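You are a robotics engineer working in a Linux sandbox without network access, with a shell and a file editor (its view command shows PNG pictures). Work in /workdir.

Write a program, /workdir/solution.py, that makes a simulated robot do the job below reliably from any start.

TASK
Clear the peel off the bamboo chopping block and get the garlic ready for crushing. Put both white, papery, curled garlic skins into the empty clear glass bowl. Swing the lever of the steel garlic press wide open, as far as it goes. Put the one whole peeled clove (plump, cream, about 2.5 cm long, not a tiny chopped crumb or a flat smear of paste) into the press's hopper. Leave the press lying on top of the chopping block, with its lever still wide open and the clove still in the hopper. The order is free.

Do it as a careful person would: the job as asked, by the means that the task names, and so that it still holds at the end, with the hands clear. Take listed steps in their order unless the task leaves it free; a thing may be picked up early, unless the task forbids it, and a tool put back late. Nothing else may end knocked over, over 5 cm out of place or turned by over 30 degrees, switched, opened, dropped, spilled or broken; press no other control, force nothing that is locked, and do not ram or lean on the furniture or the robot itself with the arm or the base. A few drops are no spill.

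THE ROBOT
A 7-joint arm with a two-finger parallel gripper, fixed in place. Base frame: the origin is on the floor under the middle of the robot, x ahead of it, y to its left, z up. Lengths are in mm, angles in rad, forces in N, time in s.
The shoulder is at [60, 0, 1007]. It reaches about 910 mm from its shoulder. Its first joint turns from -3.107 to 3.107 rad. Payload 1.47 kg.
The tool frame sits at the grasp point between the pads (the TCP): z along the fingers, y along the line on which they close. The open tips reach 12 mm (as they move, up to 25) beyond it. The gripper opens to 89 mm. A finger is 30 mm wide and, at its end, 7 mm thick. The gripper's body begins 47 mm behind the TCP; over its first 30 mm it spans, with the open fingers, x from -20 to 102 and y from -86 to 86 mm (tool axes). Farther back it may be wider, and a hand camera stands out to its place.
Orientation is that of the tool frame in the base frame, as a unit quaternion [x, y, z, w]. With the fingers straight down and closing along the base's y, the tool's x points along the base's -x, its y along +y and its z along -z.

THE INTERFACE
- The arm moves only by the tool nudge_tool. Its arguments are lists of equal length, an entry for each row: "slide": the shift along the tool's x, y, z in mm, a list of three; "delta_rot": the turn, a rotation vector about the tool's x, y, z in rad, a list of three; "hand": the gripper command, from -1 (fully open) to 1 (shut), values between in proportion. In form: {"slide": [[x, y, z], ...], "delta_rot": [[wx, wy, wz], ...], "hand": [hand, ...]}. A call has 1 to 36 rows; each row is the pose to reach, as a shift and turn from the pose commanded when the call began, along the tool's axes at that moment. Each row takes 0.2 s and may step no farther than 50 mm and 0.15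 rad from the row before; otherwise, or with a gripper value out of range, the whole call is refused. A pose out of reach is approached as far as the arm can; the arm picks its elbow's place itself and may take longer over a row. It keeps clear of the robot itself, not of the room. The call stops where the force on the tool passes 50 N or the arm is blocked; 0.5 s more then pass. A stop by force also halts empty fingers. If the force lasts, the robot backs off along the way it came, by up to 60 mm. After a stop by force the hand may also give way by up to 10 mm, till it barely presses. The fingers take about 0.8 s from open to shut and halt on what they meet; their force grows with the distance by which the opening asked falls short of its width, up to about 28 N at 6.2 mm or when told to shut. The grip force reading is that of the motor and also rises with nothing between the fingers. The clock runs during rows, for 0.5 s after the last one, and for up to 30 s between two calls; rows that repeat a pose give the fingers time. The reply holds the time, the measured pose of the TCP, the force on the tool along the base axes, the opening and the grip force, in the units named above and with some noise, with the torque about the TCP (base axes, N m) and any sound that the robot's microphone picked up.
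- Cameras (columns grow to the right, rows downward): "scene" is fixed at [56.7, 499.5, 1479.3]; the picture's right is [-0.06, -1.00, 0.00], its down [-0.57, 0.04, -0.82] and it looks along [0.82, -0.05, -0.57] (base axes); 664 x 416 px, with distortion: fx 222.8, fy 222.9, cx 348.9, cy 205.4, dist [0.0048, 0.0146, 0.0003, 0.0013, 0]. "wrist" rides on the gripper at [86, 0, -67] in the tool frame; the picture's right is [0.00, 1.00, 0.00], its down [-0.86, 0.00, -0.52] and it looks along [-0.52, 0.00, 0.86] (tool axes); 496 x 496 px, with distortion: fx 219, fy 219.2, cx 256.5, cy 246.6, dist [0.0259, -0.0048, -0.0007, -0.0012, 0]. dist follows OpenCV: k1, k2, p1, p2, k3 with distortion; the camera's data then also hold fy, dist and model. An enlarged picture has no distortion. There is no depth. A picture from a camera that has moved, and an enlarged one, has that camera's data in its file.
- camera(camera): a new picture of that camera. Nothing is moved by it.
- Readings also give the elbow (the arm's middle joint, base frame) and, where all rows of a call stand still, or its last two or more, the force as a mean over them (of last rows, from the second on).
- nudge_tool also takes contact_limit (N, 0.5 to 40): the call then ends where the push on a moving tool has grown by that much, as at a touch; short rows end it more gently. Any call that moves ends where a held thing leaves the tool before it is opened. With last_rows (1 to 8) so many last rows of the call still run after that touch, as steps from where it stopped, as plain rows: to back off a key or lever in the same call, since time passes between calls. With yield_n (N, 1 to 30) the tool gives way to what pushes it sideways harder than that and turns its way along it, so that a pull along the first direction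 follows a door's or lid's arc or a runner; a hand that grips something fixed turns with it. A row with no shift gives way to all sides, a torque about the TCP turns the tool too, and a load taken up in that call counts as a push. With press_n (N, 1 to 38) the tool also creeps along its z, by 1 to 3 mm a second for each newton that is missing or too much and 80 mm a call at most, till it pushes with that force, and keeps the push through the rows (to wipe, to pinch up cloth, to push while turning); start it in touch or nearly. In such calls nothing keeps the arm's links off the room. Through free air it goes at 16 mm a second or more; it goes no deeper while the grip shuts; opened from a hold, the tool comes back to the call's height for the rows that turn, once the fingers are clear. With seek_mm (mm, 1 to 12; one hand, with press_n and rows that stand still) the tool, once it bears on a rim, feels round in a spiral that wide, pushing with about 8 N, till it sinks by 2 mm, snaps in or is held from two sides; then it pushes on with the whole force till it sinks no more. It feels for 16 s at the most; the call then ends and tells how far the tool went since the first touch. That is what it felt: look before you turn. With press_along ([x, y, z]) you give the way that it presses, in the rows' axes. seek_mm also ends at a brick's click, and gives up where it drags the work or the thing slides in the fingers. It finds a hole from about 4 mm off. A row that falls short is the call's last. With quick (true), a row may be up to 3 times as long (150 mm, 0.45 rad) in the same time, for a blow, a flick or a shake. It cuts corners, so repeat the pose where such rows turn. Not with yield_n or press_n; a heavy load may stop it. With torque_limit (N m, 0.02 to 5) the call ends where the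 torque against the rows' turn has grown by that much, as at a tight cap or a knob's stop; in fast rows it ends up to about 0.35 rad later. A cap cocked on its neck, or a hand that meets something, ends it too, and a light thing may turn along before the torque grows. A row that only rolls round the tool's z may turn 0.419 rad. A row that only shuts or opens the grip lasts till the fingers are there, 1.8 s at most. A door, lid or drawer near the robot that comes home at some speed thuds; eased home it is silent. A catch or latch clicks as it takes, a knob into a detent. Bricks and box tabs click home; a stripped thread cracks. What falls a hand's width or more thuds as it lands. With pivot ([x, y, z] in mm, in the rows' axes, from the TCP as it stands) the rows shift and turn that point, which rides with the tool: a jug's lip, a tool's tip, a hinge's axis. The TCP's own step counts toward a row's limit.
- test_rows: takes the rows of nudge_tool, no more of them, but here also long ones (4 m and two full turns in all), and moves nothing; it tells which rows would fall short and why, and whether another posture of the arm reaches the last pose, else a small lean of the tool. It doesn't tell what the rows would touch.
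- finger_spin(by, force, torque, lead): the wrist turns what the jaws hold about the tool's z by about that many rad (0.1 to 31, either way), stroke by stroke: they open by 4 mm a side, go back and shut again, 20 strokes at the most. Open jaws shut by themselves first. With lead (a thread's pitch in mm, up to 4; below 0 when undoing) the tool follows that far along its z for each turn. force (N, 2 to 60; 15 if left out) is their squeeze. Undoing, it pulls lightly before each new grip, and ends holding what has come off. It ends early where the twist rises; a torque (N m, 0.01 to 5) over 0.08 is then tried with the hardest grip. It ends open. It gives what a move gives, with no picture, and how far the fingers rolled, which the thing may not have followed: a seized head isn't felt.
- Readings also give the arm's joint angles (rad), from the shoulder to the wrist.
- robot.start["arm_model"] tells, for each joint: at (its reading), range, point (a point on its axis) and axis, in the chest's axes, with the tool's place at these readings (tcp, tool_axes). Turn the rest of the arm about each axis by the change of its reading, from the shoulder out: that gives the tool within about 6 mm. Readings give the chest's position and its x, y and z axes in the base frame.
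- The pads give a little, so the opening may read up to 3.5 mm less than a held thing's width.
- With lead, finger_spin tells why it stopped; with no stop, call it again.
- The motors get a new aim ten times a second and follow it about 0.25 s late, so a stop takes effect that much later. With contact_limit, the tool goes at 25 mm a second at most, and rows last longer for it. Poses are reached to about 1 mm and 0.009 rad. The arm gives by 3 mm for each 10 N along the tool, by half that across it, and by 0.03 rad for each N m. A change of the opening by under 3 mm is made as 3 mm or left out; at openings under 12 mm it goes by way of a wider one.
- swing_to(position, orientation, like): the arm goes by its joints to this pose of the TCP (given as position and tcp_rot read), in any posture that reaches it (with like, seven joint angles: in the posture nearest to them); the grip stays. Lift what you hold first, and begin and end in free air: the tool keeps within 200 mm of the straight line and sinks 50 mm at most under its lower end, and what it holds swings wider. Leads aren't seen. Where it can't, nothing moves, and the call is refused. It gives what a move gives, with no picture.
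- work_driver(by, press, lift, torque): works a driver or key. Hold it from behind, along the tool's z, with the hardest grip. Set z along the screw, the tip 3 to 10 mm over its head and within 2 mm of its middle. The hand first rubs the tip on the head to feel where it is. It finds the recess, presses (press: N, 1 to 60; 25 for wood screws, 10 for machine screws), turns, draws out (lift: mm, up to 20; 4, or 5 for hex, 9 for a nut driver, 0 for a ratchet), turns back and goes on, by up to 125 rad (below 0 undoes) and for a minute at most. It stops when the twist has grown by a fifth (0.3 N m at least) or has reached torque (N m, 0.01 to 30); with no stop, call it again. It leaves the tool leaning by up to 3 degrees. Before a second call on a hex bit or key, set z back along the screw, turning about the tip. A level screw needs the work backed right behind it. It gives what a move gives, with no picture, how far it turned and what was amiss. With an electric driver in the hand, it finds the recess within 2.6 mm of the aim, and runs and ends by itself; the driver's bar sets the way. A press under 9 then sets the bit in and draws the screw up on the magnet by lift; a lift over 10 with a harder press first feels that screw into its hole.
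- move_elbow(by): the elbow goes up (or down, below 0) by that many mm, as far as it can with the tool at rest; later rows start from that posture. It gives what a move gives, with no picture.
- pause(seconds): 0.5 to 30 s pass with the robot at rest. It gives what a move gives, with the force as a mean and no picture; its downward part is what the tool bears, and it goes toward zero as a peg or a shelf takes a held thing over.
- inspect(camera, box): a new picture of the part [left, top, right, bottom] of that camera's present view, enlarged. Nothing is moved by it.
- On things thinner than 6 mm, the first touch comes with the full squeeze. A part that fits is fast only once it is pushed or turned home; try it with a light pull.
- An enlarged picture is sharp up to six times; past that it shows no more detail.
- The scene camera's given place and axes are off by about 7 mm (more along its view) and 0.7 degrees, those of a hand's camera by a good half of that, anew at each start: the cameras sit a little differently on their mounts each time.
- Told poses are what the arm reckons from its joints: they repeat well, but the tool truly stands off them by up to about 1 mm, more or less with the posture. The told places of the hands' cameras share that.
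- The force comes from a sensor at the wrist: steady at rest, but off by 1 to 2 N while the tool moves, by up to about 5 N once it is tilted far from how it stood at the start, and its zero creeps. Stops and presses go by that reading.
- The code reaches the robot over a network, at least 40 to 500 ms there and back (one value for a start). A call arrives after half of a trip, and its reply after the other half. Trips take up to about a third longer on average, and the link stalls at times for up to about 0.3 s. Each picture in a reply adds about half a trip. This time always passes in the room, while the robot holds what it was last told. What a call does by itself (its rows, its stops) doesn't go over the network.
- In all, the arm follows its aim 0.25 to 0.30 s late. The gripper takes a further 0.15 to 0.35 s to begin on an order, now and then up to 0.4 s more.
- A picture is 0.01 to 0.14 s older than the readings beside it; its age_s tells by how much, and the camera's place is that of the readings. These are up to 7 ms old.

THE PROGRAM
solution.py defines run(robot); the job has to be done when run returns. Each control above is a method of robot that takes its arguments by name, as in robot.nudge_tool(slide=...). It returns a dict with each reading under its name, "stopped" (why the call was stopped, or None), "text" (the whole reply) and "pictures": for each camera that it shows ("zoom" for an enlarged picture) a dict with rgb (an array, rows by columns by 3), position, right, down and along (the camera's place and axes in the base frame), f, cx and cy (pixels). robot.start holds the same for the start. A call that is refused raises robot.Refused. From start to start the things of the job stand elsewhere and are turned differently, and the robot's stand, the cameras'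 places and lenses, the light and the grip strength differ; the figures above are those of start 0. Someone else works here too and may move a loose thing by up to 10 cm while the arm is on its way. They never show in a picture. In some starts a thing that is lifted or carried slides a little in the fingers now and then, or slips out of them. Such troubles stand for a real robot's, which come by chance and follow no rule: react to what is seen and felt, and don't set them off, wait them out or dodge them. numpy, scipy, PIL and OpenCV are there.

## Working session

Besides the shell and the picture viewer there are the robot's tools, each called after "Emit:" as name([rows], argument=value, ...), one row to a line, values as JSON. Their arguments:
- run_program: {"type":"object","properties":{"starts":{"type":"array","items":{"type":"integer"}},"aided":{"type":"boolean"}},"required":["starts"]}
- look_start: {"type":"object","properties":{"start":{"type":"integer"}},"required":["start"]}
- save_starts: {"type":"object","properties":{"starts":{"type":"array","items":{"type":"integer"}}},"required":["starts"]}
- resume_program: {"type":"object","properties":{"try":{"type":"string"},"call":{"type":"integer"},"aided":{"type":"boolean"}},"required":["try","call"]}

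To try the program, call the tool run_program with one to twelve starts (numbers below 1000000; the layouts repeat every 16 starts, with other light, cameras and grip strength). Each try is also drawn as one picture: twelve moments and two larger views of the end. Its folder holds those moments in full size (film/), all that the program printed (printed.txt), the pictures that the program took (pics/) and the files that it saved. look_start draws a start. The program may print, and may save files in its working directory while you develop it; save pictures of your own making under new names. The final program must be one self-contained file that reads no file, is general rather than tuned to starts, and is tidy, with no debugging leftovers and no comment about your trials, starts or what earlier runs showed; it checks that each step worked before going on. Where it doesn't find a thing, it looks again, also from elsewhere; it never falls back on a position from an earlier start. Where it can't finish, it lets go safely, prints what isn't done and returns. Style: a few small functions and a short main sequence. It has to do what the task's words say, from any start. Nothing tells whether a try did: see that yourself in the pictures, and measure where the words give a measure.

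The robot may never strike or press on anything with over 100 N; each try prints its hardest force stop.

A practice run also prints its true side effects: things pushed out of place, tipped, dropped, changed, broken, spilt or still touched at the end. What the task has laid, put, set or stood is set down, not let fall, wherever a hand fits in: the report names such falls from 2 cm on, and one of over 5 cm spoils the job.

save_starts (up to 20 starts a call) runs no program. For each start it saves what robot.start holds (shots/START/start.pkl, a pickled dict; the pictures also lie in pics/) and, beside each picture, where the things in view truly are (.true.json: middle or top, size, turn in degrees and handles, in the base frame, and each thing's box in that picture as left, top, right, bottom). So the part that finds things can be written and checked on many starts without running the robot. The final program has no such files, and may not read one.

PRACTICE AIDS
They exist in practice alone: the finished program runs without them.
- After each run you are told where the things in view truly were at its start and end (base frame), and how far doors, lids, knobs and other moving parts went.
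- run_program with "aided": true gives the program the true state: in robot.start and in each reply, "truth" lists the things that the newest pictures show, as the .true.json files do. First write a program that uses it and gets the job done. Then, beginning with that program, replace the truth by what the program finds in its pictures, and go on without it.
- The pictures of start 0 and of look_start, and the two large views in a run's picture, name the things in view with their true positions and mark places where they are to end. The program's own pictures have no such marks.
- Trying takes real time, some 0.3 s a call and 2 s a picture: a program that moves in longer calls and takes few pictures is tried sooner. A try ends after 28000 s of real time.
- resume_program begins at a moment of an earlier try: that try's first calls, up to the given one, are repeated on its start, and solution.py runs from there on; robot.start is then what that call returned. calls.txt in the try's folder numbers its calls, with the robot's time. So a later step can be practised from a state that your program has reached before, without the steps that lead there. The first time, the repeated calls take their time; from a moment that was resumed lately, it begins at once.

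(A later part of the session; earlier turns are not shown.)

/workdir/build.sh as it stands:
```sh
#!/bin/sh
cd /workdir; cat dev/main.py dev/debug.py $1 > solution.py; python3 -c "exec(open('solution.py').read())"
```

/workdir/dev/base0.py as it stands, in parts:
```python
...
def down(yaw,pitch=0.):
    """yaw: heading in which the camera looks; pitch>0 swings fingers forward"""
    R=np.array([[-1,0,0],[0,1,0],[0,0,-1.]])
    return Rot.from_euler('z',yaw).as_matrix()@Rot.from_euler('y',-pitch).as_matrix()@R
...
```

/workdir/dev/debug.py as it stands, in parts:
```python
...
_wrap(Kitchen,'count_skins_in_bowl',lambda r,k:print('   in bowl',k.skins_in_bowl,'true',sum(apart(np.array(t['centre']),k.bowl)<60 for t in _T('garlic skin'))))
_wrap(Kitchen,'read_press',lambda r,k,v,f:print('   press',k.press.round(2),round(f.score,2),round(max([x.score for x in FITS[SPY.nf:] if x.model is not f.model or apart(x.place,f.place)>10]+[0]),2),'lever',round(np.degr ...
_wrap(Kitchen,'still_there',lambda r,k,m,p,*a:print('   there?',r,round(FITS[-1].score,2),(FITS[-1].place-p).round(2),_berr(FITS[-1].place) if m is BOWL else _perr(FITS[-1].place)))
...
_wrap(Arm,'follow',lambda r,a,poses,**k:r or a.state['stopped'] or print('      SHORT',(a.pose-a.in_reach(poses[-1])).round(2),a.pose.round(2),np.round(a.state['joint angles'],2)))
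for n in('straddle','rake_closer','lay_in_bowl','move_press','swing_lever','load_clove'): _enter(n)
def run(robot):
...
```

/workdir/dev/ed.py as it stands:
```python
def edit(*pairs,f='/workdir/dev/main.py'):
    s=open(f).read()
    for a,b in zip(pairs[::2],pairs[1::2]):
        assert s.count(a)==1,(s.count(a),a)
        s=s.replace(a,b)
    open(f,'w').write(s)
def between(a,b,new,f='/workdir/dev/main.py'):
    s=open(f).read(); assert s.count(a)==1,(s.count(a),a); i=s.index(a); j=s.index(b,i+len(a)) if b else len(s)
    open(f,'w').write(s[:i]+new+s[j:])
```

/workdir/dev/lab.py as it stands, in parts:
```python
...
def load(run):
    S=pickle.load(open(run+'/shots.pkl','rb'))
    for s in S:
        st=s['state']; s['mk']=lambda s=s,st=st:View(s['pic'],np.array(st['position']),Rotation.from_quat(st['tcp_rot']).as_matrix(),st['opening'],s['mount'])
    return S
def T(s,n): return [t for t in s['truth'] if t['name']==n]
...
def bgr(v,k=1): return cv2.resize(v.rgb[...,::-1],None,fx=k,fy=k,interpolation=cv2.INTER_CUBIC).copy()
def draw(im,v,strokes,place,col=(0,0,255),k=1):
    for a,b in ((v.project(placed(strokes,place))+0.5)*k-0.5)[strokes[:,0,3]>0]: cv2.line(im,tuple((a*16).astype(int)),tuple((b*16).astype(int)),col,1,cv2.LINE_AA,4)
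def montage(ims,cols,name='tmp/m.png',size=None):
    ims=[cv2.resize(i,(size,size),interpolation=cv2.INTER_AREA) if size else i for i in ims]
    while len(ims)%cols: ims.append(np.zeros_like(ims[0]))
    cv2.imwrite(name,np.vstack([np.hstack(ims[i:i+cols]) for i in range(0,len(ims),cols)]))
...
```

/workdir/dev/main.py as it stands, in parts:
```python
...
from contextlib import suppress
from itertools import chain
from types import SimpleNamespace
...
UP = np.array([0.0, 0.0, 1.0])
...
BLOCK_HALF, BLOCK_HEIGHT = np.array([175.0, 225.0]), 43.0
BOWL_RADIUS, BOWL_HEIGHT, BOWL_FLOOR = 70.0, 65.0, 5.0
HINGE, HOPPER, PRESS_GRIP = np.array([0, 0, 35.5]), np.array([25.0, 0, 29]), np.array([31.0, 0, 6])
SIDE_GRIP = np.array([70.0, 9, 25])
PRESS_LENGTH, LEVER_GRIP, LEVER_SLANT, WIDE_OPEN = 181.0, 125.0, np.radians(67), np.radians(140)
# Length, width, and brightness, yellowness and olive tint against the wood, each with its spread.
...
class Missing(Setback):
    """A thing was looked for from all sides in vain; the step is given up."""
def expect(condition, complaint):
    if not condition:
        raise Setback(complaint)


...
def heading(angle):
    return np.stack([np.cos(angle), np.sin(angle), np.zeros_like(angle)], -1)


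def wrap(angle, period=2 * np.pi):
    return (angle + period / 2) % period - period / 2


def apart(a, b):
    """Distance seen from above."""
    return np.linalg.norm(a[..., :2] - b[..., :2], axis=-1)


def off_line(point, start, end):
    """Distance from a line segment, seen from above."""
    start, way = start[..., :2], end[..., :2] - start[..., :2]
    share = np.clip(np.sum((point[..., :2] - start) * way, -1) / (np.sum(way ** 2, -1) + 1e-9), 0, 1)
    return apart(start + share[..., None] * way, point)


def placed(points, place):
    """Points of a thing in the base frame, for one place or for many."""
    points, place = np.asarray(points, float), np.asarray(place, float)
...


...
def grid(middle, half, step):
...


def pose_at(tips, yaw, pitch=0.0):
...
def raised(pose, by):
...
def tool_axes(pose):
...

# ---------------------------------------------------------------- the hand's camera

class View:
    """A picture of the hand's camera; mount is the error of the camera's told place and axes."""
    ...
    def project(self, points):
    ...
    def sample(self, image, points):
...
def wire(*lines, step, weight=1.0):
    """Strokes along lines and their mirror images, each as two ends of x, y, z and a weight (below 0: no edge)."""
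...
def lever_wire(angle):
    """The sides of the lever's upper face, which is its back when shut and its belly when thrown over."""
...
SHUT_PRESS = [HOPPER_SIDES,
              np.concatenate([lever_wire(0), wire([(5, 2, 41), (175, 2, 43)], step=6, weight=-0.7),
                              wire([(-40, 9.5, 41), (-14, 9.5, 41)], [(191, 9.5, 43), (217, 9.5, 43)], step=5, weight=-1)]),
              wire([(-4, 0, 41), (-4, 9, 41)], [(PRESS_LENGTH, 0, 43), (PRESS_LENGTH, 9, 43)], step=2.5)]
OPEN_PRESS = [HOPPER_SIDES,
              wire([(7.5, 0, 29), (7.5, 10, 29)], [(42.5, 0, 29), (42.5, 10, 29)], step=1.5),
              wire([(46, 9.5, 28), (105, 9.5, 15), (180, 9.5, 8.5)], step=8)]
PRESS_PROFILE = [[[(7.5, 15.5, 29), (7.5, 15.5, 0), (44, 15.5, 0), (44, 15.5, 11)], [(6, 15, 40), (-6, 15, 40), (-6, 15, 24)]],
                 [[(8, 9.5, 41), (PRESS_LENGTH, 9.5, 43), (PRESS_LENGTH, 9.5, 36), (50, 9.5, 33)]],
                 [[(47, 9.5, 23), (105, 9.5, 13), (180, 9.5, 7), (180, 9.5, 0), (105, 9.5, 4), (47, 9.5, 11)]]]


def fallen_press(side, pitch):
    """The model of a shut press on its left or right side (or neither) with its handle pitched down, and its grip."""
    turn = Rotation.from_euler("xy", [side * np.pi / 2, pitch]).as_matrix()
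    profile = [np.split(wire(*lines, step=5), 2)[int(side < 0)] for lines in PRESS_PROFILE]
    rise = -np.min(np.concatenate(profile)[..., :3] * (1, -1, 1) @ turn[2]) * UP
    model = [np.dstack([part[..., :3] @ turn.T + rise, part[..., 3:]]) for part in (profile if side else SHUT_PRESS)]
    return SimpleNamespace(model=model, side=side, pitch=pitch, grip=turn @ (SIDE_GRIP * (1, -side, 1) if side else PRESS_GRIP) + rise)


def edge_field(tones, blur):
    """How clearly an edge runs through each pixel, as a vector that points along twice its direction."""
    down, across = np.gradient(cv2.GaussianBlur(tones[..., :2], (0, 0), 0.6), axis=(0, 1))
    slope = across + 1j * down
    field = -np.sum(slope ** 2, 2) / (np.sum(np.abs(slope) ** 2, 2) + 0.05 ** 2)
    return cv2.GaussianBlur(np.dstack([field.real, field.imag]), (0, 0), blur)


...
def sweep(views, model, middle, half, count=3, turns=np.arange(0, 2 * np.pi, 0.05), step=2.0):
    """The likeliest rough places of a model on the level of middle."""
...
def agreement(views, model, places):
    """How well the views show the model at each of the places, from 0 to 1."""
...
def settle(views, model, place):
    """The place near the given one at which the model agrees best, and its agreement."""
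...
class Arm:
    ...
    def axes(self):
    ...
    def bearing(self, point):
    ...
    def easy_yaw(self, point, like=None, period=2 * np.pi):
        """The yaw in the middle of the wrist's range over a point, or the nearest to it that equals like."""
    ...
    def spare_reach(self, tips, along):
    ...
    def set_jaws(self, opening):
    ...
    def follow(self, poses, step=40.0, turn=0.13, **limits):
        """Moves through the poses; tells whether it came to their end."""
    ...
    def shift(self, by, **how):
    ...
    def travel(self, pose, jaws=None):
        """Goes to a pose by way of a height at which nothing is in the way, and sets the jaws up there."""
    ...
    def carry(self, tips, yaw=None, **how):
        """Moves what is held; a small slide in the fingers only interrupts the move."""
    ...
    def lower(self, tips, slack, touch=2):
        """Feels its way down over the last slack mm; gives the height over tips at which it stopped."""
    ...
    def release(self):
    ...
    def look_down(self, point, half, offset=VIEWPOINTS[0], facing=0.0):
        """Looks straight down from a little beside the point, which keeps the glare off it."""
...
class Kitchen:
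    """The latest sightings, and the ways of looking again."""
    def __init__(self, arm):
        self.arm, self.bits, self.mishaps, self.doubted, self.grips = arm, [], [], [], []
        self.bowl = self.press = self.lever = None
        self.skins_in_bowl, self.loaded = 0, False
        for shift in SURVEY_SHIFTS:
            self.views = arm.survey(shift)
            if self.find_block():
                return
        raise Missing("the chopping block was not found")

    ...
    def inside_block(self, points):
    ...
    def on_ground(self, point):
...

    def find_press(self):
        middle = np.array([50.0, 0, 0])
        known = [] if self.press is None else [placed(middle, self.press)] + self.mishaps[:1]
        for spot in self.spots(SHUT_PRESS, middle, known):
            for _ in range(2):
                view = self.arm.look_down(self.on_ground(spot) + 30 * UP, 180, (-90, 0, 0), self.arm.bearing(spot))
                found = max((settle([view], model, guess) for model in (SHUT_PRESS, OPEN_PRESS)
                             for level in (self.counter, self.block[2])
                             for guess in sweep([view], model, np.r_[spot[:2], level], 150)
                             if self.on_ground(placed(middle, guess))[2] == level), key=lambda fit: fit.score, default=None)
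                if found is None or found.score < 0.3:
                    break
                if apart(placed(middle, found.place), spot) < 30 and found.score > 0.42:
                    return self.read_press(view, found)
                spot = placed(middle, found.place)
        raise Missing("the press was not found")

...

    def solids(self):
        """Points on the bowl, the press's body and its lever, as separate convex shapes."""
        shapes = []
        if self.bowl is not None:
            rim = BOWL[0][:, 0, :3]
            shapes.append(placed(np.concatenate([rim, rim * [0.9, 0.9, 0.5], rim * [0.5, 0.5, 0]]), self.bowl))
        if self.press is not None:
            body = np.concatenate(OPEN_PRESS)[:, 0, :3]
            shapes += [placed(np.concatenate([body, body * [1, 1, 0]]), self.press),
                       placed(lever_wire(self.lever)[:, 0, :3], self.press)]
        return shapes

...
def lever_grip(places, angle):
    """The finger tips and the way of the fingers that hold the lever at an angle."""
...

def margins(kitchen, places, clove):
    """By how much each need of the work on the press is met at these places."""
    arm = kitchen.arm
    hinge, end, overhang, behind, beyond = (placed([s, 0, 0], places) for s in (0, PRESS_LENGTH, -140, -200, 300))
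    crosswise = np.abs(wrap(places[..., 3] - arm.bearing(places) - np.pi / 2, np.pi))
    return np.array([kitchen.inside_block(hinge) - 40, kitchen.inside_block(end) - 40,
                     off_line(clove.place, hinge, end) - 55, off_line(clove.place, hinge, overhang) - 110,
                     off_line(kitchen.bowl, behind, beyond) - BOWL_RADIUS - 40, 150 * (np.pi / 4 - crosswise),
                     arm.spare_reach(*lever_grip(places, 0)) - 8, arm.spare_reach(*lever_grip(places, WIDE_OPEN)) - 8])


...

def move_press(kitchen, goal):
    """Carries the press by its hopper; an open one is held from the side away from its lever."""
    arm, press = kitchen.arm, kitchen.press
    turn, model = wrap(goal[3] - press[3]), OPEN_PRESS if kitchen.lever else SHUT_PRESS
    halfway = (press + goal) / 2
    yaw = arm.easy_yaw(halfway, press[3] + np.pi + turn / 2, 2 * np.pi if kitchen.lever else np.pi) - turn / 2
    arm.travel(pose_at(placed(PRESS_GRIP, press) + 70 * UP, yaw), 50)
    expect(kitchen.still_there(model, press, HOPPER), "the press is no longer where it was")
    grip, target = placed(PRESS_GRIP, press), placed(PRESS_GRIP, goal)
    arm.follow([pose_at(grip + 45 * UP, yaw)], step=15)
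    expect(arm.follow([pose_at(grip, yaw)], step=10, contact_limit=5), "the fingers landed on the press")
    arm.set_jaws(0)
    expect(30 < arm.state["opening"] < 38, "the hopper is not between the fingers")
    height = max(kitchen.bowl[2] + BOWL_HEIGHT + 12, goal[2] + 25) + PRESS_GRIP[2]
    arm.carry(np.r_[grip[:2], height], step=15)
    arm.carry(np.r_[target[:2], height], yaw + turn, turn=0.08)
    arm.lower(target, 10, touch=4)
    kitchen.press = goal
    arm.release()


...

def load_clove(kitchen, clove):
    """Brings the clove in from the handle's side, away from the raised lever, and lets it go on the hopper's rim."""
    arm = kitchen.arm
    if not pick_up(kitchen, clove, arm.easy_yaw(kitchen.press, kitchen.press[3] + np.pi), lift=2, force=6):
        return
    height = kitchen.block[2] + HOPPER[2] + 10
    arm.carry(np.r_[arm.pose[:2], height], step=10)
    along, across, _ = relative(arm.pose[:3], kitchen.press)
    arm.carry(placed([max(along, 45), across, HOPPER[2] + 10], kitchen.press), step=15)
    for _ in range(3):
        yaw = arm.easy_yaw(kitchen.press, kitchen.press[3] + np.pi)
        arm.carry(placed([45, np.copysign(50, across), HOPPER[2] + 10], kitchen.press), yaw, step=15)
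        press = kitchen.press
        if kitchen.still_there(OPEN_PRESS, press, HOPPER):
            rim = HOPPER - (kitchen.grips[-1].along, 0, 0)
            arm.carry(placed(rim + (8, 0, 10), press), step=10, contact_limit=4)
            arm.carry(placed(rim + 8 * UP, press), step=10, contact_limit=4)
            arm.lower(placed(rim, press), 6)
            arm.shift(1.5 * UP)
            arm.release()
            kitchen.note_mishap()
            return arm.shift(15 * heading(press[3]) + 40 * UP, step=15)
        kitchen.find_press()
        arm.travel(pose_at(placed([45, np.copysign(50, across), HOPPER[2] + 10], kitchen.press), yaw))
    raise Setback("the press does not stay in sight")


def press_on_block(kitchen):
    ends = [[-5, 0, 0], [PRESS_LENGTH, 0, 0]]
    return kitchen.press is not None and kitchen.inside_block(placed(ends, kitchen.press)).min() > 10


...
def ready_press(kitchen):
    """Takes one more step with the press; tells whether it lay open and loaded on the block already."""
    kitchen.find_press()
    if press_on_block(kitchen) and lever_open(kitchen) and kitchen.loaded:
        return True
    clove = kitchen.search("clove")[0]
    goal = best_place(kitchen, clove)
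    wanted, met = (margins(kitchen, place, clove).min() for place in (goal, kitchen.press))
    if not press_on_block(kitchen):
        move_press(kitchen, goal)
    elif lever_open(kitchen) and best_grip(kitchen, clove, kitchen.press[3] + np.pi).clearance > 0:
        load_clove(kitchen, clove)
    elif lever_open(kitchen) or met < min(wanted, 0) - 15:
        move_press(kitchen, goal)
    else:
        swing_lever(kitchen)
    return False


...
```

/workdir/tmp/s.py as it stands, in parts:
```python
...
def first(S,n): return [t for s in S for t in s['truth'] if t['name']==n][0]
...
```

```bash
cd /workdir; cat >> dev/lab.py <<'E'
def true_lie(s):
    t,l=T(s,'garlic press')[0],T(s,'garlic press lever')[0]; h=np.radians(t['yaw']); piv=np.array(l['pivot'])
    side=0 if t['tilt']<45 else int(-np.sign(l['axis'][2]))
    pitch=0.042 if side else np.radians(t['tilt'])*np.sign(piv[2]-l['handles'][0][2]+0.1)
    turn=Rotation.from_euler("xy", [side * np.pi / 2, pitch]).as_matrix()
    place=np.r_[piv-placed(turn@HINGE,[0,0,0,h]),h]; place[2]=s['kitchen']['counter'] if t['foot_top_z'][0]<905 else s['kitchen']['block'][2]
    return side,pitch,place
E
cat > tmp/a.py <<'E'
exec(open('dev/lab.py').read())
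ims=[]
for r,n in [('025_start1002',22),('025_start1002',28),('024_start23',48),('024_start26',42),('024_start26',30),('024_start131',27)]:
    s=load('runs/'+r)[n]; v=s['mk'](); side,pitch,place=true_lie(s); side=-side
    side,pitch,place=true_lie(s)
    lie=fallen_press(side,pitch); f=settle([v],lie.model,place); print(side,pitch,place,f.place-place,f.score,[agreement([v],[p],f.place[None]) for p in lie.model],lie.grip)
    k=3; im=bgr(v,k); im0=im.copy()
    for p in lie.model: draw(im,v,p,place,k=k)
    c=(v.project(placed([90,0,20],place))*k).astype(int); im=np.pad(im,[(400,400),(400,400),(0,0)])[c[1]+60:c[1]+740,c[0]+60:c[0]+740]; ims.append(im)
montage(ims,3,size=520)
E
python3 tmp/a.py | cut -c1-220
```

```text
-1 0.042 [ 468.19 -152.89  880.42   -2.58] [-2.25  0.5   0.    0.04] 0.5073533830676441 [array([0.57]), array([0.54]), array([0.42])] [69.56 25.    5.4 ]
-1 0.042 [ 466.67 -153.23  880.42   -2.57] [-1.    0.75  0.    0.02] 0.6291730616413729 [array([0.63]), array([0.64]), array([0.62])] [69.56 25.    5.4 ]
1 0.042 [360.87  26.72 880.37  -0.63] [ 0.25 -0.75  0.   -0.01] 0.6556356291656634 [array([0.67]), array([0.67]), array([0.63])] [ 69.56 -25.     5.4 ]
-1 0.042 [ 498.28 -152.86  879.98   -2.78] [ 0.5 -1.   0.   0. ] 0.6345466777078635 [array([0.58]), array([0.71]), array([0.62])] [69.56 25.    5.4 ]
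0 0.33161255787892263 [444.35 -71.21 879.98  -2.51] [ 0.   -1.    0.    0.01] 0.5413890632894354 [array([0.55]), array([0.6]), array([0.49])] [31.26  0.   54.18]
0 0.33161255787892263 [523.69  26.29 880.72  -2.57] [ 0.25 -0.75  0.    0.  ] 0.5571762304903078 [array([0.3]), array([0.79]), array([0.73])] [31.26  0.   54.18]
```

View /workdir/tmp/m.png

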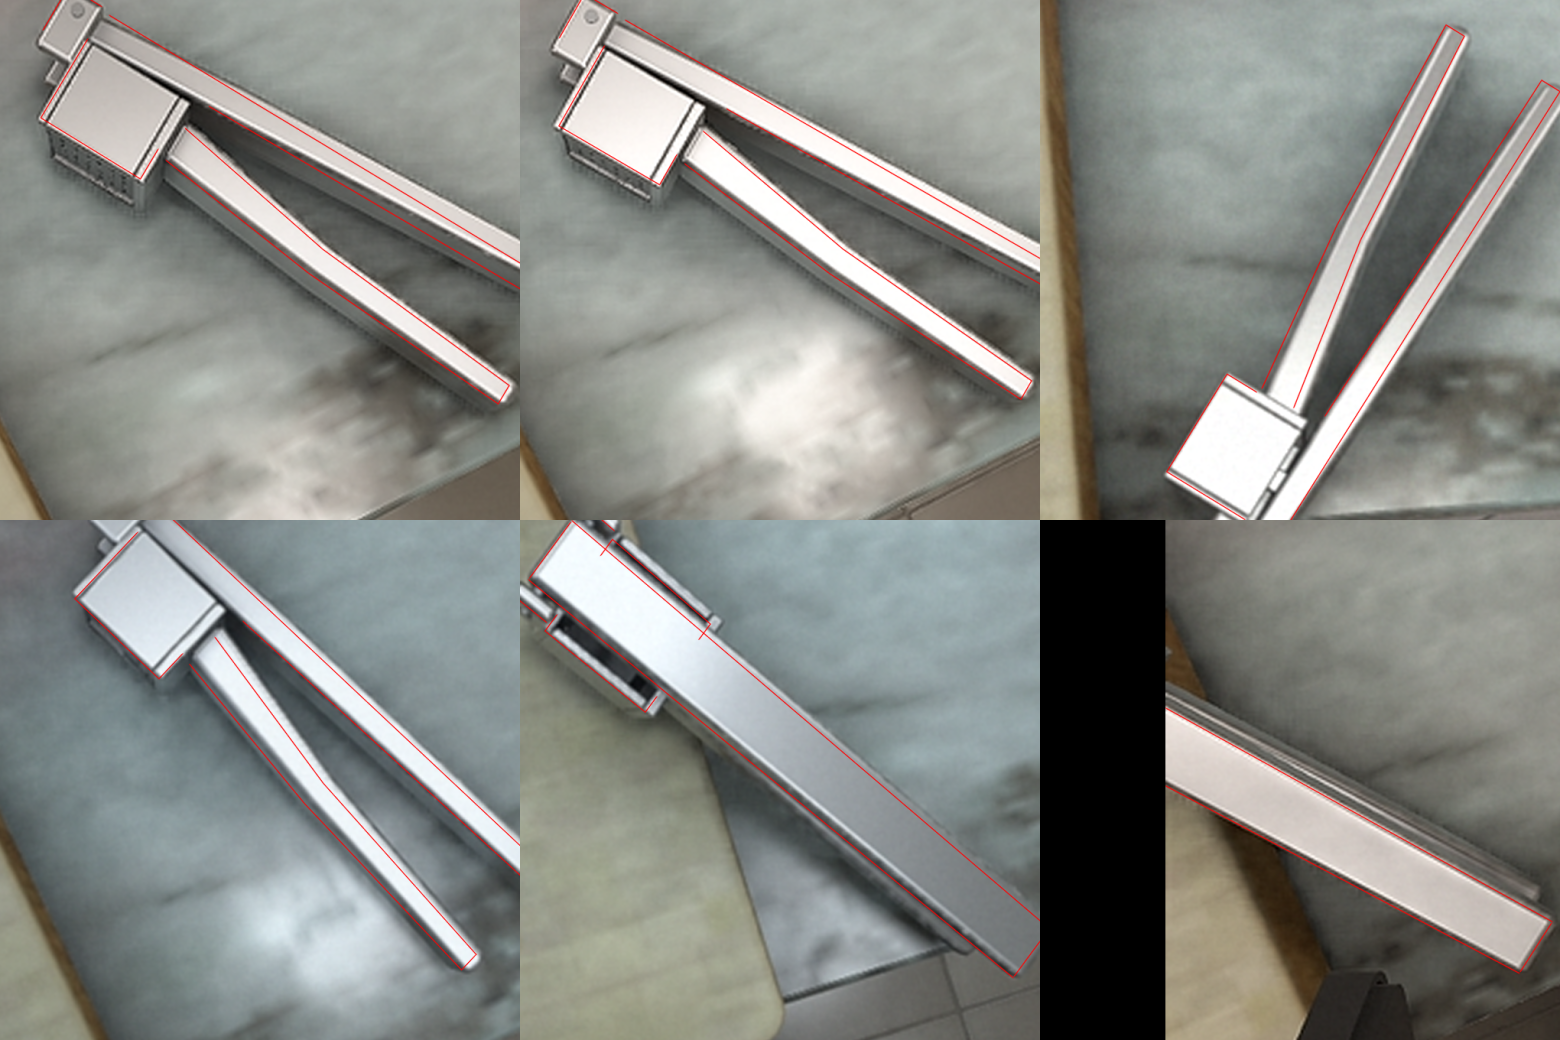

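```bash
cd /workdir; cat > tmp/e.py <<'E'
exec(open('/workdir/dev/ed.py').read())
edit('[[(8, 9.5, 41), (PRESS_LENGTH, 9.5, 43), (PRESS_LENGTH, 9.5, 36), (50, 9.5, 33)]]','[[(8, 9.5, 42), (PRESS_LENGTH, 9.5, 44), (PRESS_LENGTH, 9.5, 36), (50, 9.5, 33)]]',
'[[(47, 9.5, 23), (105, 9.5, 13), (180, 9.5, 7),','[[(47, 9.5, 24), (105, 9.5, 14), (180, 9.5, 7.5),')
E
python3 tmp/e.py; cat > tmp/lies.py <<'E'
exec(open('/workdir/dev/lab.py').read())
from multiprocessing import Pool
import os,time
LIES=[fallen_press(side,pitch) for side in(0,1,-1) for pitch in(0,0.34,-0.28,-0.42)]+[SimpleNamespace(model=OPEN_PRESS,side=0,pitch=0,op=1)]
def job(a):
    r,ns=a; S=load(r); out=[]
    for n in ns:
        s=S[n]; v=s['mk'](); K=Kitchen.__new__(Kitchen); K.__dict__.update(s['kitchen']); spot=s['point']; t0=time.process_time()
        def borne(lie,place):
            front, middle, end = (K.on_ground(placed([x,0,0], place))[2] for x in (10, 50, 170))
            return (front - end) * lie.pitch > 0 if lie.pitch else middle == place[2]
        fits=[]
        for lie in LIES:
            for level in ([K.counter] if lie.pitch else [K.counter,K.block[2]]):
                for g in sweep([v],lie.model,np.r_[spot[:2],level],150):
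                    if borne(lie,g): f=settle([v],lie.model,g); f.lie=lie; fits.append(f)
        fits.sort(key=lambda f:-f.score); seen=[];txt=''
        for f in fits:
            key=(f.lie.side,f.lie.pitch,'O' if hasattr(f.lie,'op') else '')
            if key not in seen and len(seen)<3: seen.append(key); txt+=f' {key[2]}{key[0]},{key[1]}:{f.score:.2f}'
        t=T(s,'garlic press'); l=T(s,'garlic press lever'); tr=''
        if t and l:
            side,pitch,place=true_lie(s); tr=f"true {side},{pitch:.2f} lev {l[0]['now']:.0f} err {(fits[0].place-place)[:3].round()} off {apart(placed([50,0,0],place),spot):.0f}"
        print(r[5:],n,txt,tr,f'{time.process_time()-t0:.0f}s',flush=True)
if __name__=='__main__':
    cv2.setNumThreads(1); J={}
    for r,n in pickle.load(open('tmp/P.pkl','rb'))[::2]+[('024_start26',30),('024_start26',34),('024_start131',28),('024_start131',30)]: J.setdefault('runs/'+r,[]).append(n)
    J=list(J.items())
    for r in sorted(glob.glob('runs/025*')+glob.glob('runs/022*')):
        J.append((r,[n for n,s in enumerate(load(r)) if s['tag']=='find_press'][:2 if '1002' not in r else 1]))
    with Pool(2) as p: p.map(job,J,1)
E
timeout 570 python3 tmp/lies.py
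```

```text
024_start23 41  1,0:0.28 0,0:0.23 O0,0:0.21 true 1,0.04 lev -0 err [ 136. -138.    0.] off 246 13s
025_start1002 22  O0,0:0.53 -1,0:0.52 1,0:0.35 true -1,0.04 lev 2 err [  8. -15.   0.] off 27 13s
024_start23 57  1,0:0.66 O0,0:0.44 -1,0:0.34 true 1,0.04 lev 0 err [ 1. -1.  0.] off 16 13s
025_start1002 35  -1,0:0.60 O0,0:0.51 1,0:0.38 true -1,0.04 lev -0 err [-1.  0.  0.] off 16 13s
024_start23 69  1,0:0.65 O0,0:0.42 -1,0:0.34 true 1,0.04 lev 0 err [ 1. -1.  0.] off 13 13s
025_start1002 44  -1,0:0.62 O0,0:0.56 1,0:0.36 true -1,0.04 lev 1 err [-1. -0.  0.] off 13 13s
024_start26 30  0,0.34:0.48 0,0:0.44 O0,0:0.31 true 0,0.33 lev -0 err [ 1. -3.  0.] off 12 14s
024_start131 28  0,0.34:0.63 0,0:0.36 -1,0:0.25 true 0,0.33 lev -0 err [-0. -1.  0.] off 82 14s
024_start26 42  -1,0:0.61 O0,0:0.51 1,0:0.37 true -1,0.04 lev -0 err [ 1. -1.  0.] off 19 13s
024_start131 30  0,0.34:0.26 0,0:0.23 O0,0:0.18 true 0,0.33 lev -0 err [ 3. -0.  0.] off 32 14s
024_start26 30  0,0.34:0.48 0,0:0.44 O0,0:0.31 true 0,0.33 lev -0 err [ 1. -3.  0.] off 12 13s
022_start108 20  0,0:0.62 O0,0:0.30 1,0:0.30  12s
024_start26 34  -1,0:0.57 O0,0:0.47 1,0:0.37 true -1,0.04 lev -0 err [ 1. -2.  0.] off 74 12s
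022_start108 22  0,0:0.67 O0,0:0.32 -1,0:0.31  12s
022_start110 20  0,0:0.59 O0,0:0.30 1,0:0.29  12s
022_start111 20  0,0:0.58 -1,0:0.27 O0,0:0.23  12s
022_start110 22  0,0:0.65 -1,0:0.33 O0,0:0.32  13s
022_start111 22  0,0:0.60 O0,0:0.32 -1,0:0.26  13s
022_start113 27  0,0:0.55 O0,0:0.32 1,0:0.24  13s
022_start131 67  0,0:0.60 -1,0:0.28 O0,0:0.28  13s
022_start131 69  0,0:0.68 -1,0:0.31 O0,0:0.31  12s
022_start113 29  0,0:0.63 O0,0:0.31 -1,0:0.29  13s
022_start145 20  0,0:0.59 O0,0:0.32 1,0:0.22  12s
022_start202 20  0,0:0.62 -1,0:0.31 O0,0:0.30  13s
022_start145 22  0,0:0.66 O0,0:0.28 -1,0:0.23  12s
022_start202 22  0,0:0.65 O0,0:0.33 -1,0:0.32  13s
022_start307 20  0,0:0.58 -1,0:0.28 O0,0:0.26  12s
022_start419 20  0,0:0.54 -1,0:0.25 1,0:0.23  12s
022_start307 22  0,0:0.66 -1,0:0.34 O0,0:0.33  11s
022_start419 22  0,0:0.66 -1,0:0.31 O0,0:0.30  12s
022_start533 20  0,0:0.61 O0,0:0.32 1,0:0.26  11s
025_start1000 29  0,0:0.57 O0,0:0.33 -1,0:0.26 true 0,-0.00 lev -0 err [-1. -0.  0.] off 1 11s
022_start533 22  0,0:0.57 1,0:0.27 -1,0:0.27  11s
025_start1000 31  0,0:0.57 1,0:0.31 -1,0:0.28 true 0,-0.00 lev -0 err [-0. -0.  0.] off 1 11s
025_start1001 20  0,0:0.54 -1,0:0.28 O0,0:0.26 true 0,-0.00 lev -0 err [-0.  3.  0.] off 4 12s
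025_start1002 20  0,0:0.61 O0,0:0.36 -1,0:0.30 true 0,-0.00 lev -0 err [-1.  1.  0.] off 2 12s
025_start1001 22  0,0:0.63 -1,0:0.34 O0,0:0.33 true 0,-0.00 lev -0 err [-3.  0.  0.] off 2 13s
025_start1003 20  0,0:0.61 O0,0:0.30 -1,0:0.24 true 0,-0.00 lev -0 err [ 0. -1.  0.] off 2 12s
025_start1004 20  0,0:0.59 O0,0:0.32 1,0:0.31 true 0,-0.00 lev -0 err [-1.  1.  0.] off 1 13s
025_start1003 22  0,0:0.64 -1,0:0.27 O0,0:0.27 true 0,-0.00 lev -0 err [0. 0. 0.] off 0 12s
025_start1004 22  0,0:0.57 -1,0:0.31 1,0:0.29 true 0,-0.00 lev -0 err [0. 0. 0.] off 1 12s
025_start1005 20  0,0:0.58 O0,0:0.29 1,0:0.25 true 0,-0.00 lev -0 err [1. 0. 0.] off 1 12s
025_start1006 20  0,0:0.58 O0,0:0.30 1,0:0.29 true 0,-0.00 lev -0 err [0. 1. 0.] off 1 12s
025_start1005 22  0,0:0.65 -1,0:0.34 O0,0:0.33 true 0,-0.00 lev -0 err [ 0. -0.  0.] off 1 12s
025_start1006 22  0,0:0.57 O0,0:0.29 1,0:0.28 true 0,-0.00 lev -0 err [1. 1. 0.] off 2 12s
025_start1007 49  0,0:0.60 O0,0:0.32 0,-0.42:0.24 true 0,-0.00 lev -0 err [-1. -0.  0.] off 1 11s
025_start1008 25  0,0:0.57 O0,0:0.29 -1,0:0.23 true 0,-0.00 lev -0 err [-1. -1.  0.] off 1 11s
025_start1007 51  0,0:0.64 O0,0:0.28 -1,0:0.24 true 0,-0.00 lev -0 err [-0. -0.  0.] off 0 11s
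025_start1008 27  0,0:0.59 O0,0:0.26 1,0:0.26 true 0,-0.00 lev -0 err [-1. -0.  0.] off 1 11s
025_start1009 20  0,0:0.57 O0,0:0.33 1,0:0.23 true 0,-0.00 lev -0 err [-1.  1.  0.] off 1 11s
025_start1010 20  0,0:0.62 O0,0:0.31 1,0:0.25 true 0,-0.00 lev -0 err [ 0. -0.  0.] off 1 11s
025_start1009 22  0,0:0.61 O0,0:0.30 1,0:0.27 true 0,-0.00 lev -0 err [-1. -0.  0.] off 1 11s
025_start1010 22  0,0:0.67 -1,0:0.32 O0,0:0.31 true 0,-0.00 lev -0 err [-1.  1.  0.] off 1 11s
025_start1011 20  0,0:0.57 -1,0:0.27 O0,0:0.23 true 0,-0.00 lev -0 err [0. 1. 0.] off 2 11s
025_start1011 22  0,0:0.66 O0,0:0.31 -1,0:0.29 true 0,-0.00 lev -0 err [ 0. -0.  0.] off 2 11s
```

```bash
cd /workdir; cat > tmp/e.py <<'E'
exec(open('/workdir/dev/ed.py').read())
between('def fallen_press(side, pitch):','def edge_field','''def shut_lie(side, pitch):
    """The model and the grip of a shut press that is rolled onto a side (-1, 0, 1) and pitched handle down."""
    turn = Rotation.from_euler("xy", [side * np.pi / 2, pitch + 0.04 * abs(side)]).as_matrix()
    profile = [np.split(wire(*lines, step=5), 2)[int(side < 0)] for lines in PRESS_PROFILE]
    rise = -np.min(np.concatenate(profile)[..., :3] * (1, -1, 1) @ turn[2]) * UP
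    model = [np.dstack([part[..., :3] @ turn.T + rise, part[..., 3:]]) for part in (profile if side else SHUT_PRESS)]
    grip = turn @ ((70, -8 * side, 25) if side else PRESS_GRIP) + rise
    return SimpleNamespace(model=model, grip=grip, side=side, pitch=pitch, shut=True)


UPRIGHT = [shut_lie(0, 0), SimpleNamespace(model=OPEN_PRESS, grip=PRESS_GRIP, side=0, pitch=0, shut=False)]
FALLEN = [shut_lie(side, pitch) for side in (0, -1, 1) for pitch in (0, 0.33, -0.28, -0.42) if side or pitch]


''')
edit('SIDE_GRIP = np.array([70.0, 9, 25])\n','')
between('    def find_press(self):','    def solids(self):','''    def fit_press(self, view, spot, lies):
        """The fits near a spot for those ways of lying that the ground there allows, the best first."""
        fits = []
        for lie, level in product(lies, (self.counter, self.block[2])):
            for guess in [] if lie.pitch and level > self.counter else sweep([view], lie.model, np.r_[spot[:2], level], 150):
                front, middle, end = (self.on_ground(placed([along, 0, 0], guess))[2] for along in (10, 50, 170))
                if (front - end) * lie.pitch > 0 if lie.pitch else middle == level:
                    fits.append(SimpleNamespace(lie=lie, **vars(settle([view], lie.model, guess))))
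        return fits

    def find_press(self):
        middle = np.array([50.0, 0, 0])
        known = [] if self.press is None else [placed(middle, self.press)] + self.mishaps[:1]
        for spot in self.spots(SHUT_PRESS, middle, known):
            for _ in range(2):
                view = self.arm.look_down(self.on_ground(spot) + 30 * UP, 180, (-90, 0, 0), self.arm.bearing(spot))
                fits = self.fit_press(view, spot, UPRIGHT)
                if not any(fit.score > (0.52 if fit.lie.shut else 0.62) for fit in fits):
                    fits += self.fit_press(view, spot, FALLEN)
                found = max(fits, key=lambda fit: fit.score + 0.06 * abs(fit.lie.side), default=None)
                if found is None or found.score < 0.25:
                    break
                if apart(placed(middle, found.place), spot) < 30 and found.score > 0.42:
                    return self.read_press(view, found)
                spot = placed(middle, found.place)
        raise Missing("the press was not found")

    def read_press(self, view, found):
        self.press, self.lie, self.lever, self.loaded = found.place, found.lie, 0.0, False
        if not self.lie.shut:
            angles = np.radians(np.arange(40, 151, 2))
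            self.lever = max(angles, key=lambda angle: agreement([view], [lever_wire(angle)], found.place[None]))
            inside = placed(grid(HOPPER - 14 * UP, (13, 11), 0.5), self.press)
            close = self.arm.view(placed(HOPPER, self.press), 60)
            self.loaded = np.mean(close.sample(close.tones, inside)[..., 1] - self.wood[1] > -0.16) > 0.15

    def still_there(self, model, place, around, least=0.55):
        """Whether a thing, seen from just over one of its points, is in its place; one found there anew is."""
        if any(apart(place, earlier) < 3 for earlier in self.doubted):
            return True
        found = settle([self.arm.view(placed(around, place), 110)], model, place)
        there = found.score > least and apart(placed(around, found.place), placed(around, place)) < 6
        self.doubted = [] if there else [place]
        return there

    def expect_press(self, around):
        expect(self.still_there(self.lie.model, self.press, around, 0.35 if self.lie.shut else 0.55),
               "the press is no longer where it was")

''')
edit('from itertools import chain','from itertools import chain, product','self.bowl = self.press = self.lever = None','self.bowl = self.press = self.lie = self.lever = None')
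between('def margins(kitchen, places, clove):','def load_clove','''def room_to_open(kitchen, places, clove):
    """By how much each need of opening and loading the press is met at these places."""
    arm = kitchen.arm
    hinge, end, overhang, behind, beyond = (placed([s, 0, 0], places) for s in (0, PRESS_LENGTH, -140, -200, 300))
    crosswise = np.abs(wrap(places[..., 3] - arm.bearing(places) - np.pi / 2, np.pi))
    return np.array([kitchen.inside_block(hinge) - 40, kitchen.inside_block(end) - 40,
                     off_line(clove.place, hinge, end) - 55, off_line(clove.place, hinge, overhang) - 110,
                     off_line(kitchen.bowl, behind, beyond) - BOWL_RADIUS - 40, 150 * (np.pi / 4 - crosswise),
                     arm.spare_reach(*lever_grip(places, 0)) - 8, arm.spare_reach(*lever_grip(places, WIDE_OPEN)) - 8])


def room_to_roll(kitchen, places, clove):
    """The same for rolling it upright, with the hand lying low between it and the robot."""
    hinge, end, tips, palm = (placed([s, kitchen.lie.side * y, 0], places)
                              for s, y in ((0, -15), (PRESS_LENGTH, -15), (ROLL_GRIP, 0), (ROLL_GRIP, 140)))
    far, near = (apart(point, kitchen.arm.shoulder) for point in (tips, palm))
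    return np.array([kitchen.inside_block(hinge) - 50, kitchen.inside_block(end) - 50, kitchen.inside_block(palm),
                     off_line(clove.place, hinge, end) - 65, off_line(clove.place, tips, palm) - 65,
                     off_line(kitchen.bowl, tips, palm) - BOWL_RADIUS - 110, far - near - 90, far - 490, 600 - far])


def best_place(kitchen, clove, room):
    spots = placed(grid(np.zeros(3), BLOCK_HALF - 35, 10).reshape(-1, 3), kitchen.block)
    places = np.concatenate([np.c_[spots, np.full(len(spots), turn)] for turn in np.arange(0, 2 * np.pi, 0.087)])
    end = placed([PRESS_LENGTH, 0, 0], places)
    scraps = [off_line(bit.place, places, end) - bit.size[0] / 2 - 22 for bit in kitchen.bits if bit.score > 3]
    crowding = np.exp(-room(kitchen, places, clove) / 12).sum(0) + np.exp(-np.min(scraps, 0) / 12)
    return places[crowding.argmin()]


def move_press(kitchen, goal):
    """Carries the press and lays it level; an open one is held from the side away from its lever."""
    arm, press, lie = kitchen.arm, kitchen.press, kitchen.lie
    turn, level_grip = wrap(goal[3] - press[3]), shut_lie(lie.side, 0).grip
    yaw = arm.easy_yaw((press + goal) / 2, press[3] + np.pi + turn / 2, np.pi if lie.shut else 2 * np.pi) - turn / 2
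    grip = np.r_[placed(lie.grip, press), yaw, -lie.pitch * heading(press[3])[:2]]
    arm.travel(backed(grip, 70), 52)
    kitchen.expect_press(lie.grip + 23 * UP)
    arm.follow([backed(grip, 45)], step=15)
    expect(arm.follow([grip], step=10, contact_limit=5), "the fingers landed on the press")
    arm.set_jaws(0)
    expect(29 < arm.state["opening"] < 40, "the press is not between the fingers")
    height = max(kitchen.bowl[2] + BOWL_HEIGHT + 12, goal[2] + 25) + level_grip[2]
    target = placed(level_grip, goal)
    arm.carry(np.r_[grip[:2], height], step=15)
    arm.carry(np.r_[target[:2], height], yaw + turn, turn=0.08)
    arm.lower(target, 10, touch=4)
    kitchen.press = goal
    arm.release()


def roll_upright(kitchen):
    """Takes a press on its side by the lever, and rolls it about its lower edge to past its balance."""
    arm, press, side = kitchen.arm, kitchen.press, kitchen.lie.side
    yaw, lean = arm.easy_yaw(press, press[3], np.pi), heading(press[3] - side * np.pi / 2)[:2]
    arc = [np.r_[placed(Rotation.from_euler("x", -side * angle).apply([ROLL_GRIP, -40 * side, 8]), press), yaw, angle * lean]
           for angle in np.linspace(0, np.radians(70), 15)]
    arm.travel(raised(arc[0], 70), 22)
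    kitchen.expect_press((ROLL_GRIP, -40 * side, 20))
    expect(arm.follow(arc[:1], step=10, contact_limit=4), "the fingers landed on the press")
    arm.set_jaws(0)
    expect(arm.holding, "the lever is not between the fingers")
    arm.follow(arc[1:])
    arm.set_jaws(22)
    arm.shift(-40 * arm.axes[:, 2], step=4)
    arm.follow([raised(arc[0], 130)])


def swing_lever(kitchen):
    arm, press = kitchen.arm, kitchen.press
    yaw = arm.easy_yaw(press, press[3])
    arc = [pose_at(lever_grip(press, angle)[0], yaw, angle - LEVER_SLANT)
           for angle in np.linspace(kitchen.lever, WIDE_OPEN + 0.017, 29)]
    arm.travel(backed(arc[0], 75), 45)
    if kitchen.lie.shut:
        kitchen.expect_press((LEVER_GRIP, 0, 40))
    if arm.follow(arc[:1], step=8, contact_limit=5):
        arm.set_jaws(0)
        if 15 < arm.state["opening"] < 25:
            arm.follow(arc[1:])
    arm.set_jaws(45)
    arm.shift(-75 * arm.axes[:, 2])


''')
edit('''

# ---------------------------------------------------------------- the hand's camera''','''

def backed(pose, by):
    return pose - np.r_[by * tool_axes(pose)[:, 2], 0, 0, 0]


# ---------------------------------------------------------------- the hand's camera''',
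'PRESS_LENGTH, LEVER_GRIP, LEVER_SLANT, WIDE_OPEN = 181.0, 125.0, np.radians(67), np.radians(140)','PRESS_LENGTH, LEVER_GRIP, ROLL_GRIP, LEVER_SLANT, WIDE_OPEN = 181.0, 125.0, 150.0, np.radians(67), np.radians(140)',
'''    goal = best_place(kitchen, clove)
    wanted, met = (margins(kitchen, place, clove).min() for place in (goal, kitchen.press))
''','''    room = room_to_roll if kitchen.lie.side else room_to_open
    goal = best_place(kitchen, clove, room)
    wanted, met = (room(kitchen, place, clove).min() for place in (goal, kitchen.press))
''','''        move_press(kitchen, goal)
    else:
''','''        move_press(kitchen, goal)
    elif kitchen.lie.side:
        roll_upright(kitchen)
    else:
''','''    return kitchen.press is not None and kitchen.inside_block(placed(ends, kitchen.press)).min() > 10''',
'''    return (kitchen.press is not None and kitchen.press[2] > kitchen.counter
            and kitchen.inside_block(placed(ends, kitchen.press)).min() > 10)''')
edit("'lever',round(np.degrees(k.lever)),","'lie',k.lie.side,k.lie.pitch,'lever',round(np.degrees(k.lever)),","'move_press','swing_lever'","'move_press','roll_upright','swing_lever'",f='/workdir/dev/debug.py')
E
python3 tmp/e.py; ./build.sh; grep -n "" runs/025_start1002/calls.txt | sed -n '86,104p' | cut -c1-150; grep -n -A4 "move_press" runs/025_start1002/log.txt | head -12 | cut -c1-170
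```

```text
86:86 133.8 s inspect
87:87 139.7 s swing_to
88:88 141.5 s nudge_tool
89:89 141.6 s inspect
90:90 142.7 s nudge_tool
91:91 145.1 s nudge_tool
92:92 146.9 s nudge_tool
93:93 148.9 s nudge_tool
94:94 150.5 s nudge_tool
95:95 152.3 s nudge_tool
96:96 156.4 s nudge_tool
97:97 156.5 s inspect
98:98 161.2 s nudge_tool
99:99 161.2 s inspect
100:100 164.9 s inspect
101:101 168.2 s swing_to
102:102 170.0 s nudge_tool
103:103 170.1 s inspect
104:104 171.8 s nudge_tool
38:[134s #86] move_press [376.12 275.07 923.42   5.74]
39-   there? True 0.45 [0.5  1.   0.   0.01] err [-1.2 -1.7] 1.0deg true lever -0.0 tilt 0
40-      STOP row 6: the held thing left the tool; the commande [ 413. -161.  988.] 0.0 19.3
41-Setback: what was carried slipped out.
42-      REFUSED swing_to it found no way there; nothing moved
--
46:[161s #100] move_press [376.12 275.07 923.42   5.74]
47-   there? False 0.39 [2.25 3.   0.   0.02] err [ -1.5 -21.7] 0.9deg true lever 2.0 tilt 90
48-Setback: the press is no longer where it was.
49-      REFUSED swing_to it found no way there; nothing moved
50-   press [ 475.73 -167.71  880.42    3.62] 0.57 0.32 lever 44 loaded False err [  1.4 -21. ] -4.8deg true lever 2.0 tilt 90
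51:[178s #108] move_press [376.12 275.07 923.42   5.74]
```

Emit:
resume_program(try="025_start1002", call=95, aided=true)

```text
start 1002: the program ran to its end; ended at 363 s after 118 calls; force stops 0; side effects: none; picture: runs/027_start1002/film.png
truly, at the start (base frame, mm): garlic skin middle [495.0, 187.0, 929.0], turned 110.0 degrees; glass scraps bowl middle [559.0, -265.0, 913.0], turned 165.0 degrees; garlic skin middle [618.0, 182.0, 931.0], turned 145.0 degrees; garlic press lever middle [376.0, -197.0, 916.0], turned to -0.0 degrees (shut 0.0, open 140.0); peeled garlic clove middle [467.0, 124.0, 930.0], turned -90.0 degrees; garlic press hopper top [419.0, -158.0, 885.0], turned -138.0 degrees; garlic press middle [372.0, -200.0, 901.0], turned -138.0 degrees; chopping block top top [468.0, 124.0, 923.0], turned -90.0 degrees; crumb of garlic middle [366.0, 148.0, 926.0], turned -90.0 degrees; garlic paste middle [339.0, 102.0, 925.0]; crumb of garlic middle [354.0, 164.0, 925.0], turned -90.0 degrees; crumb of garlic middle [365.0, 183.0, 927.0], turned -90.0 degrees; crumb of garlic middle [351.0, 18.0, 925.0], turned -90.0 degrees; bamboo chopping block middle [468.0, 124.0, 901.0], turned -90.0 degrees; garlic paste middle [322.0, 63.0, 925.0]; crumb of garlic middle [328.0, 43.0, 925.0], turned -90.0 degrees
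truly, at the end (base frame, mm): garlic skin middle [543.0, -257.0, 891.0], turned -10.0 degrees; glass scraps bowl middle [559.0, -265.0, 913.0], turned 165.0 degrees; garlic skin middle [575.0, -274.0, 893.0], turned 162.0 degrees; garlic press lever middle [299.0, 312.0, 1012.0], turned to 140.0 degrees (shut 0.0, open 140.0); peeled garlic clove middle [376.0, 277.0, 933.0], turned 16.0 degrees; garlic press hopper top [379.0, 273.0, 927.0], turned -26.0 degrees; garlic press middle [436.0, 245.0, 944.0], turned -26.0 degrees; chopping block top top [468.0, 124.0, 923.0], turned -90.0 degrees; garlic paste middle [310.0, 131.0, 924.0]; crumb of garlic middle [354.0, 164.0, 925.0], turned -90.0 degrees; crumb of garlic middle [366.0, 183.0, 927.0], turned -90.0 degrees; crumb of garlic middle [366.0, 148.0, 926.0], turned -90.0 degrees; garlic paste middle [339.0, 102.0, 925.0]; garlic paste middle [322.0, 63.0, 925.0]; crumb of garlic middle [328.0, 43.0, 925.0], turned -90.0 degrees; crumb of garlic middle [352.0, 18.0, 925.0], turned -90.0 degrees
truly, parts that move: garlic press lever turns from 0 (shut) to 140 (open) degrees: -0 at the start, -0 to 140 on the way, 140 at the end; hob power key slides from 0 (shut) to 2 (open) mm: -0 at the start, -0 to -0 on the way, -0 at the end; minus key slides from 0 (shut) to 2 (open) mm: -0 at the start, -0 to -0 on the way, -0 at the end
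Setback: the press is no longer where it was.
Done: both skins in the bowl, the press on the block, the lever wide open, the clove in the hopper.
end 360s, 26 pictures, elbow (1110.9, 338.9) q [1.  1.3 2.3 2.5 1.  2.2 2.3] swings 21 239s
```

```bash
cd /workdir; cut -c1-190 runs/027_start1002/log.txt | grep -v "  bit "
```

```text
block [466.   125.   923.42  -0.  ] score 0.44 mount [ 1.116  2.533 -3.692 -0.002 -0.002  0.001] [[468.0, 124.0, 923.0]]
   bowl [ 558. -264.  880.] 0.87 [-1.  1.]
   in bowl 2 true 2
      REFUSED swing_to it found no way there; nothing moved
   press [ 442.99 -133.95  880.42    3.91] 0.61 0.44 lie 0 0 lever 0 loaded False err [-0.  -1.4] 0.0deg true lever -0.0 tilt 0
[195s #30] move_press [356.13 285.09 923.42   5.83]
   there? True 0.45 [0.25 1.   0.   0.01] err [-0.9 -1.8] 0.5deg true lever -0.0 tilt 0
   lower 0.1 [384.4 271.9 929.5] lean 0.8 q7 -2.028 open 34.0 28.2
      ~garlic press now (436.0, 247.0, 944.0) [(-26.0, 0)]
   press [355.81 285.15 923.42   5.84] 0.67 0.52 lie 0 0 lever 0 loaded False err [-1.1 -0.2] 0.4deg true lever -0.0 tilt 0
[228s #45] swing_lever
      ~garlic press now (387.0, 274.0, 944.0) [(-25.0, 0)]
   there? False 0.14 [-8.75  5.75  0.    0.03] err [45.2 -1.8] 0.9deg true lever -0.0 tilt 0
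Setback: the press is no longer where it was.
   press [305.99 311.47 923.42   5.85] 0.66 0.54 lie 0 0 lever 0 loaded False err [-0.7 -0.9] -0.0deg true lever -0.0 tilt 0
[250s #56] move_press [356.13 285.09 923.42   5.83]
   there? True 0.46 [ 1.25 -0.5   0.    0.01] err [ 0.7 -0.7] 0.3deg true lever -0.0 tilt 0
   lower -0.0 [384.  271.9 929.4] lean 0.2 q7 1.148 open 34.0 27.3
      ~garlic press now (437.0, 247.0, 944.0) [(-25.0, 0)]
   press [356.56 285.15 923.42   5.84] 0.67 0.53 lie 0 0 lever 0 loaded False err [-1.4 -0.6] -0.3deg true lever -0.0 tilt 0
[276s #71] swing_lever
   there? True 0.59 [0.   0.25 0.   0.  ] err [-1.5 -0.3] -0.1deg true lever -0.0 tilt 0
   press [355.26 283.02 923.42   5.83] 0.61 0.41 lie 0 0 lever 142 loaded False err [-0.2 -1.1] 0.2deg true lever 140.0 tilt 0
[307s #84] load_clove
[307s #84] straddle
   lower -1.4 [467.4 124.5 922. ] lean 0.2 q7 1.845 open 33.3 0.1
   pinch 13.6 17.3 11.6 z 923.8
      ~peeled garlic clove now (375.0, 218.0, 968.0) [(-26.0, 0)]
   there? True 0.77 [ 1.25 -1.5   0.    0.01] err [ 1.5 -1.6] 0.8deg true lever 140.0 tilt 0
   lower 0.1 [378.3 272.3 952.5] lean 0.3 q7 1.119 open 17.3 11.9
      ~peeled garlic clove now (376.0, 277.0, 933.0) [(16.0, 129)]
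   press [355.53 283.03 923.42   5.83] 0.65 0.42 lie 0 0 lever 142 loaded True err [ 0. -1.] 0.2deg true lever 140.0 tilt 0
Done: both skins in the bowl, the press on the block, the lever wide open, the clove in the hopper.
end 360s, 26 pictures, elbow (1110.9, 338.9) q [1.  1.3 2.3 2.5 1.  2.2 2.3] swings 21 239s
```

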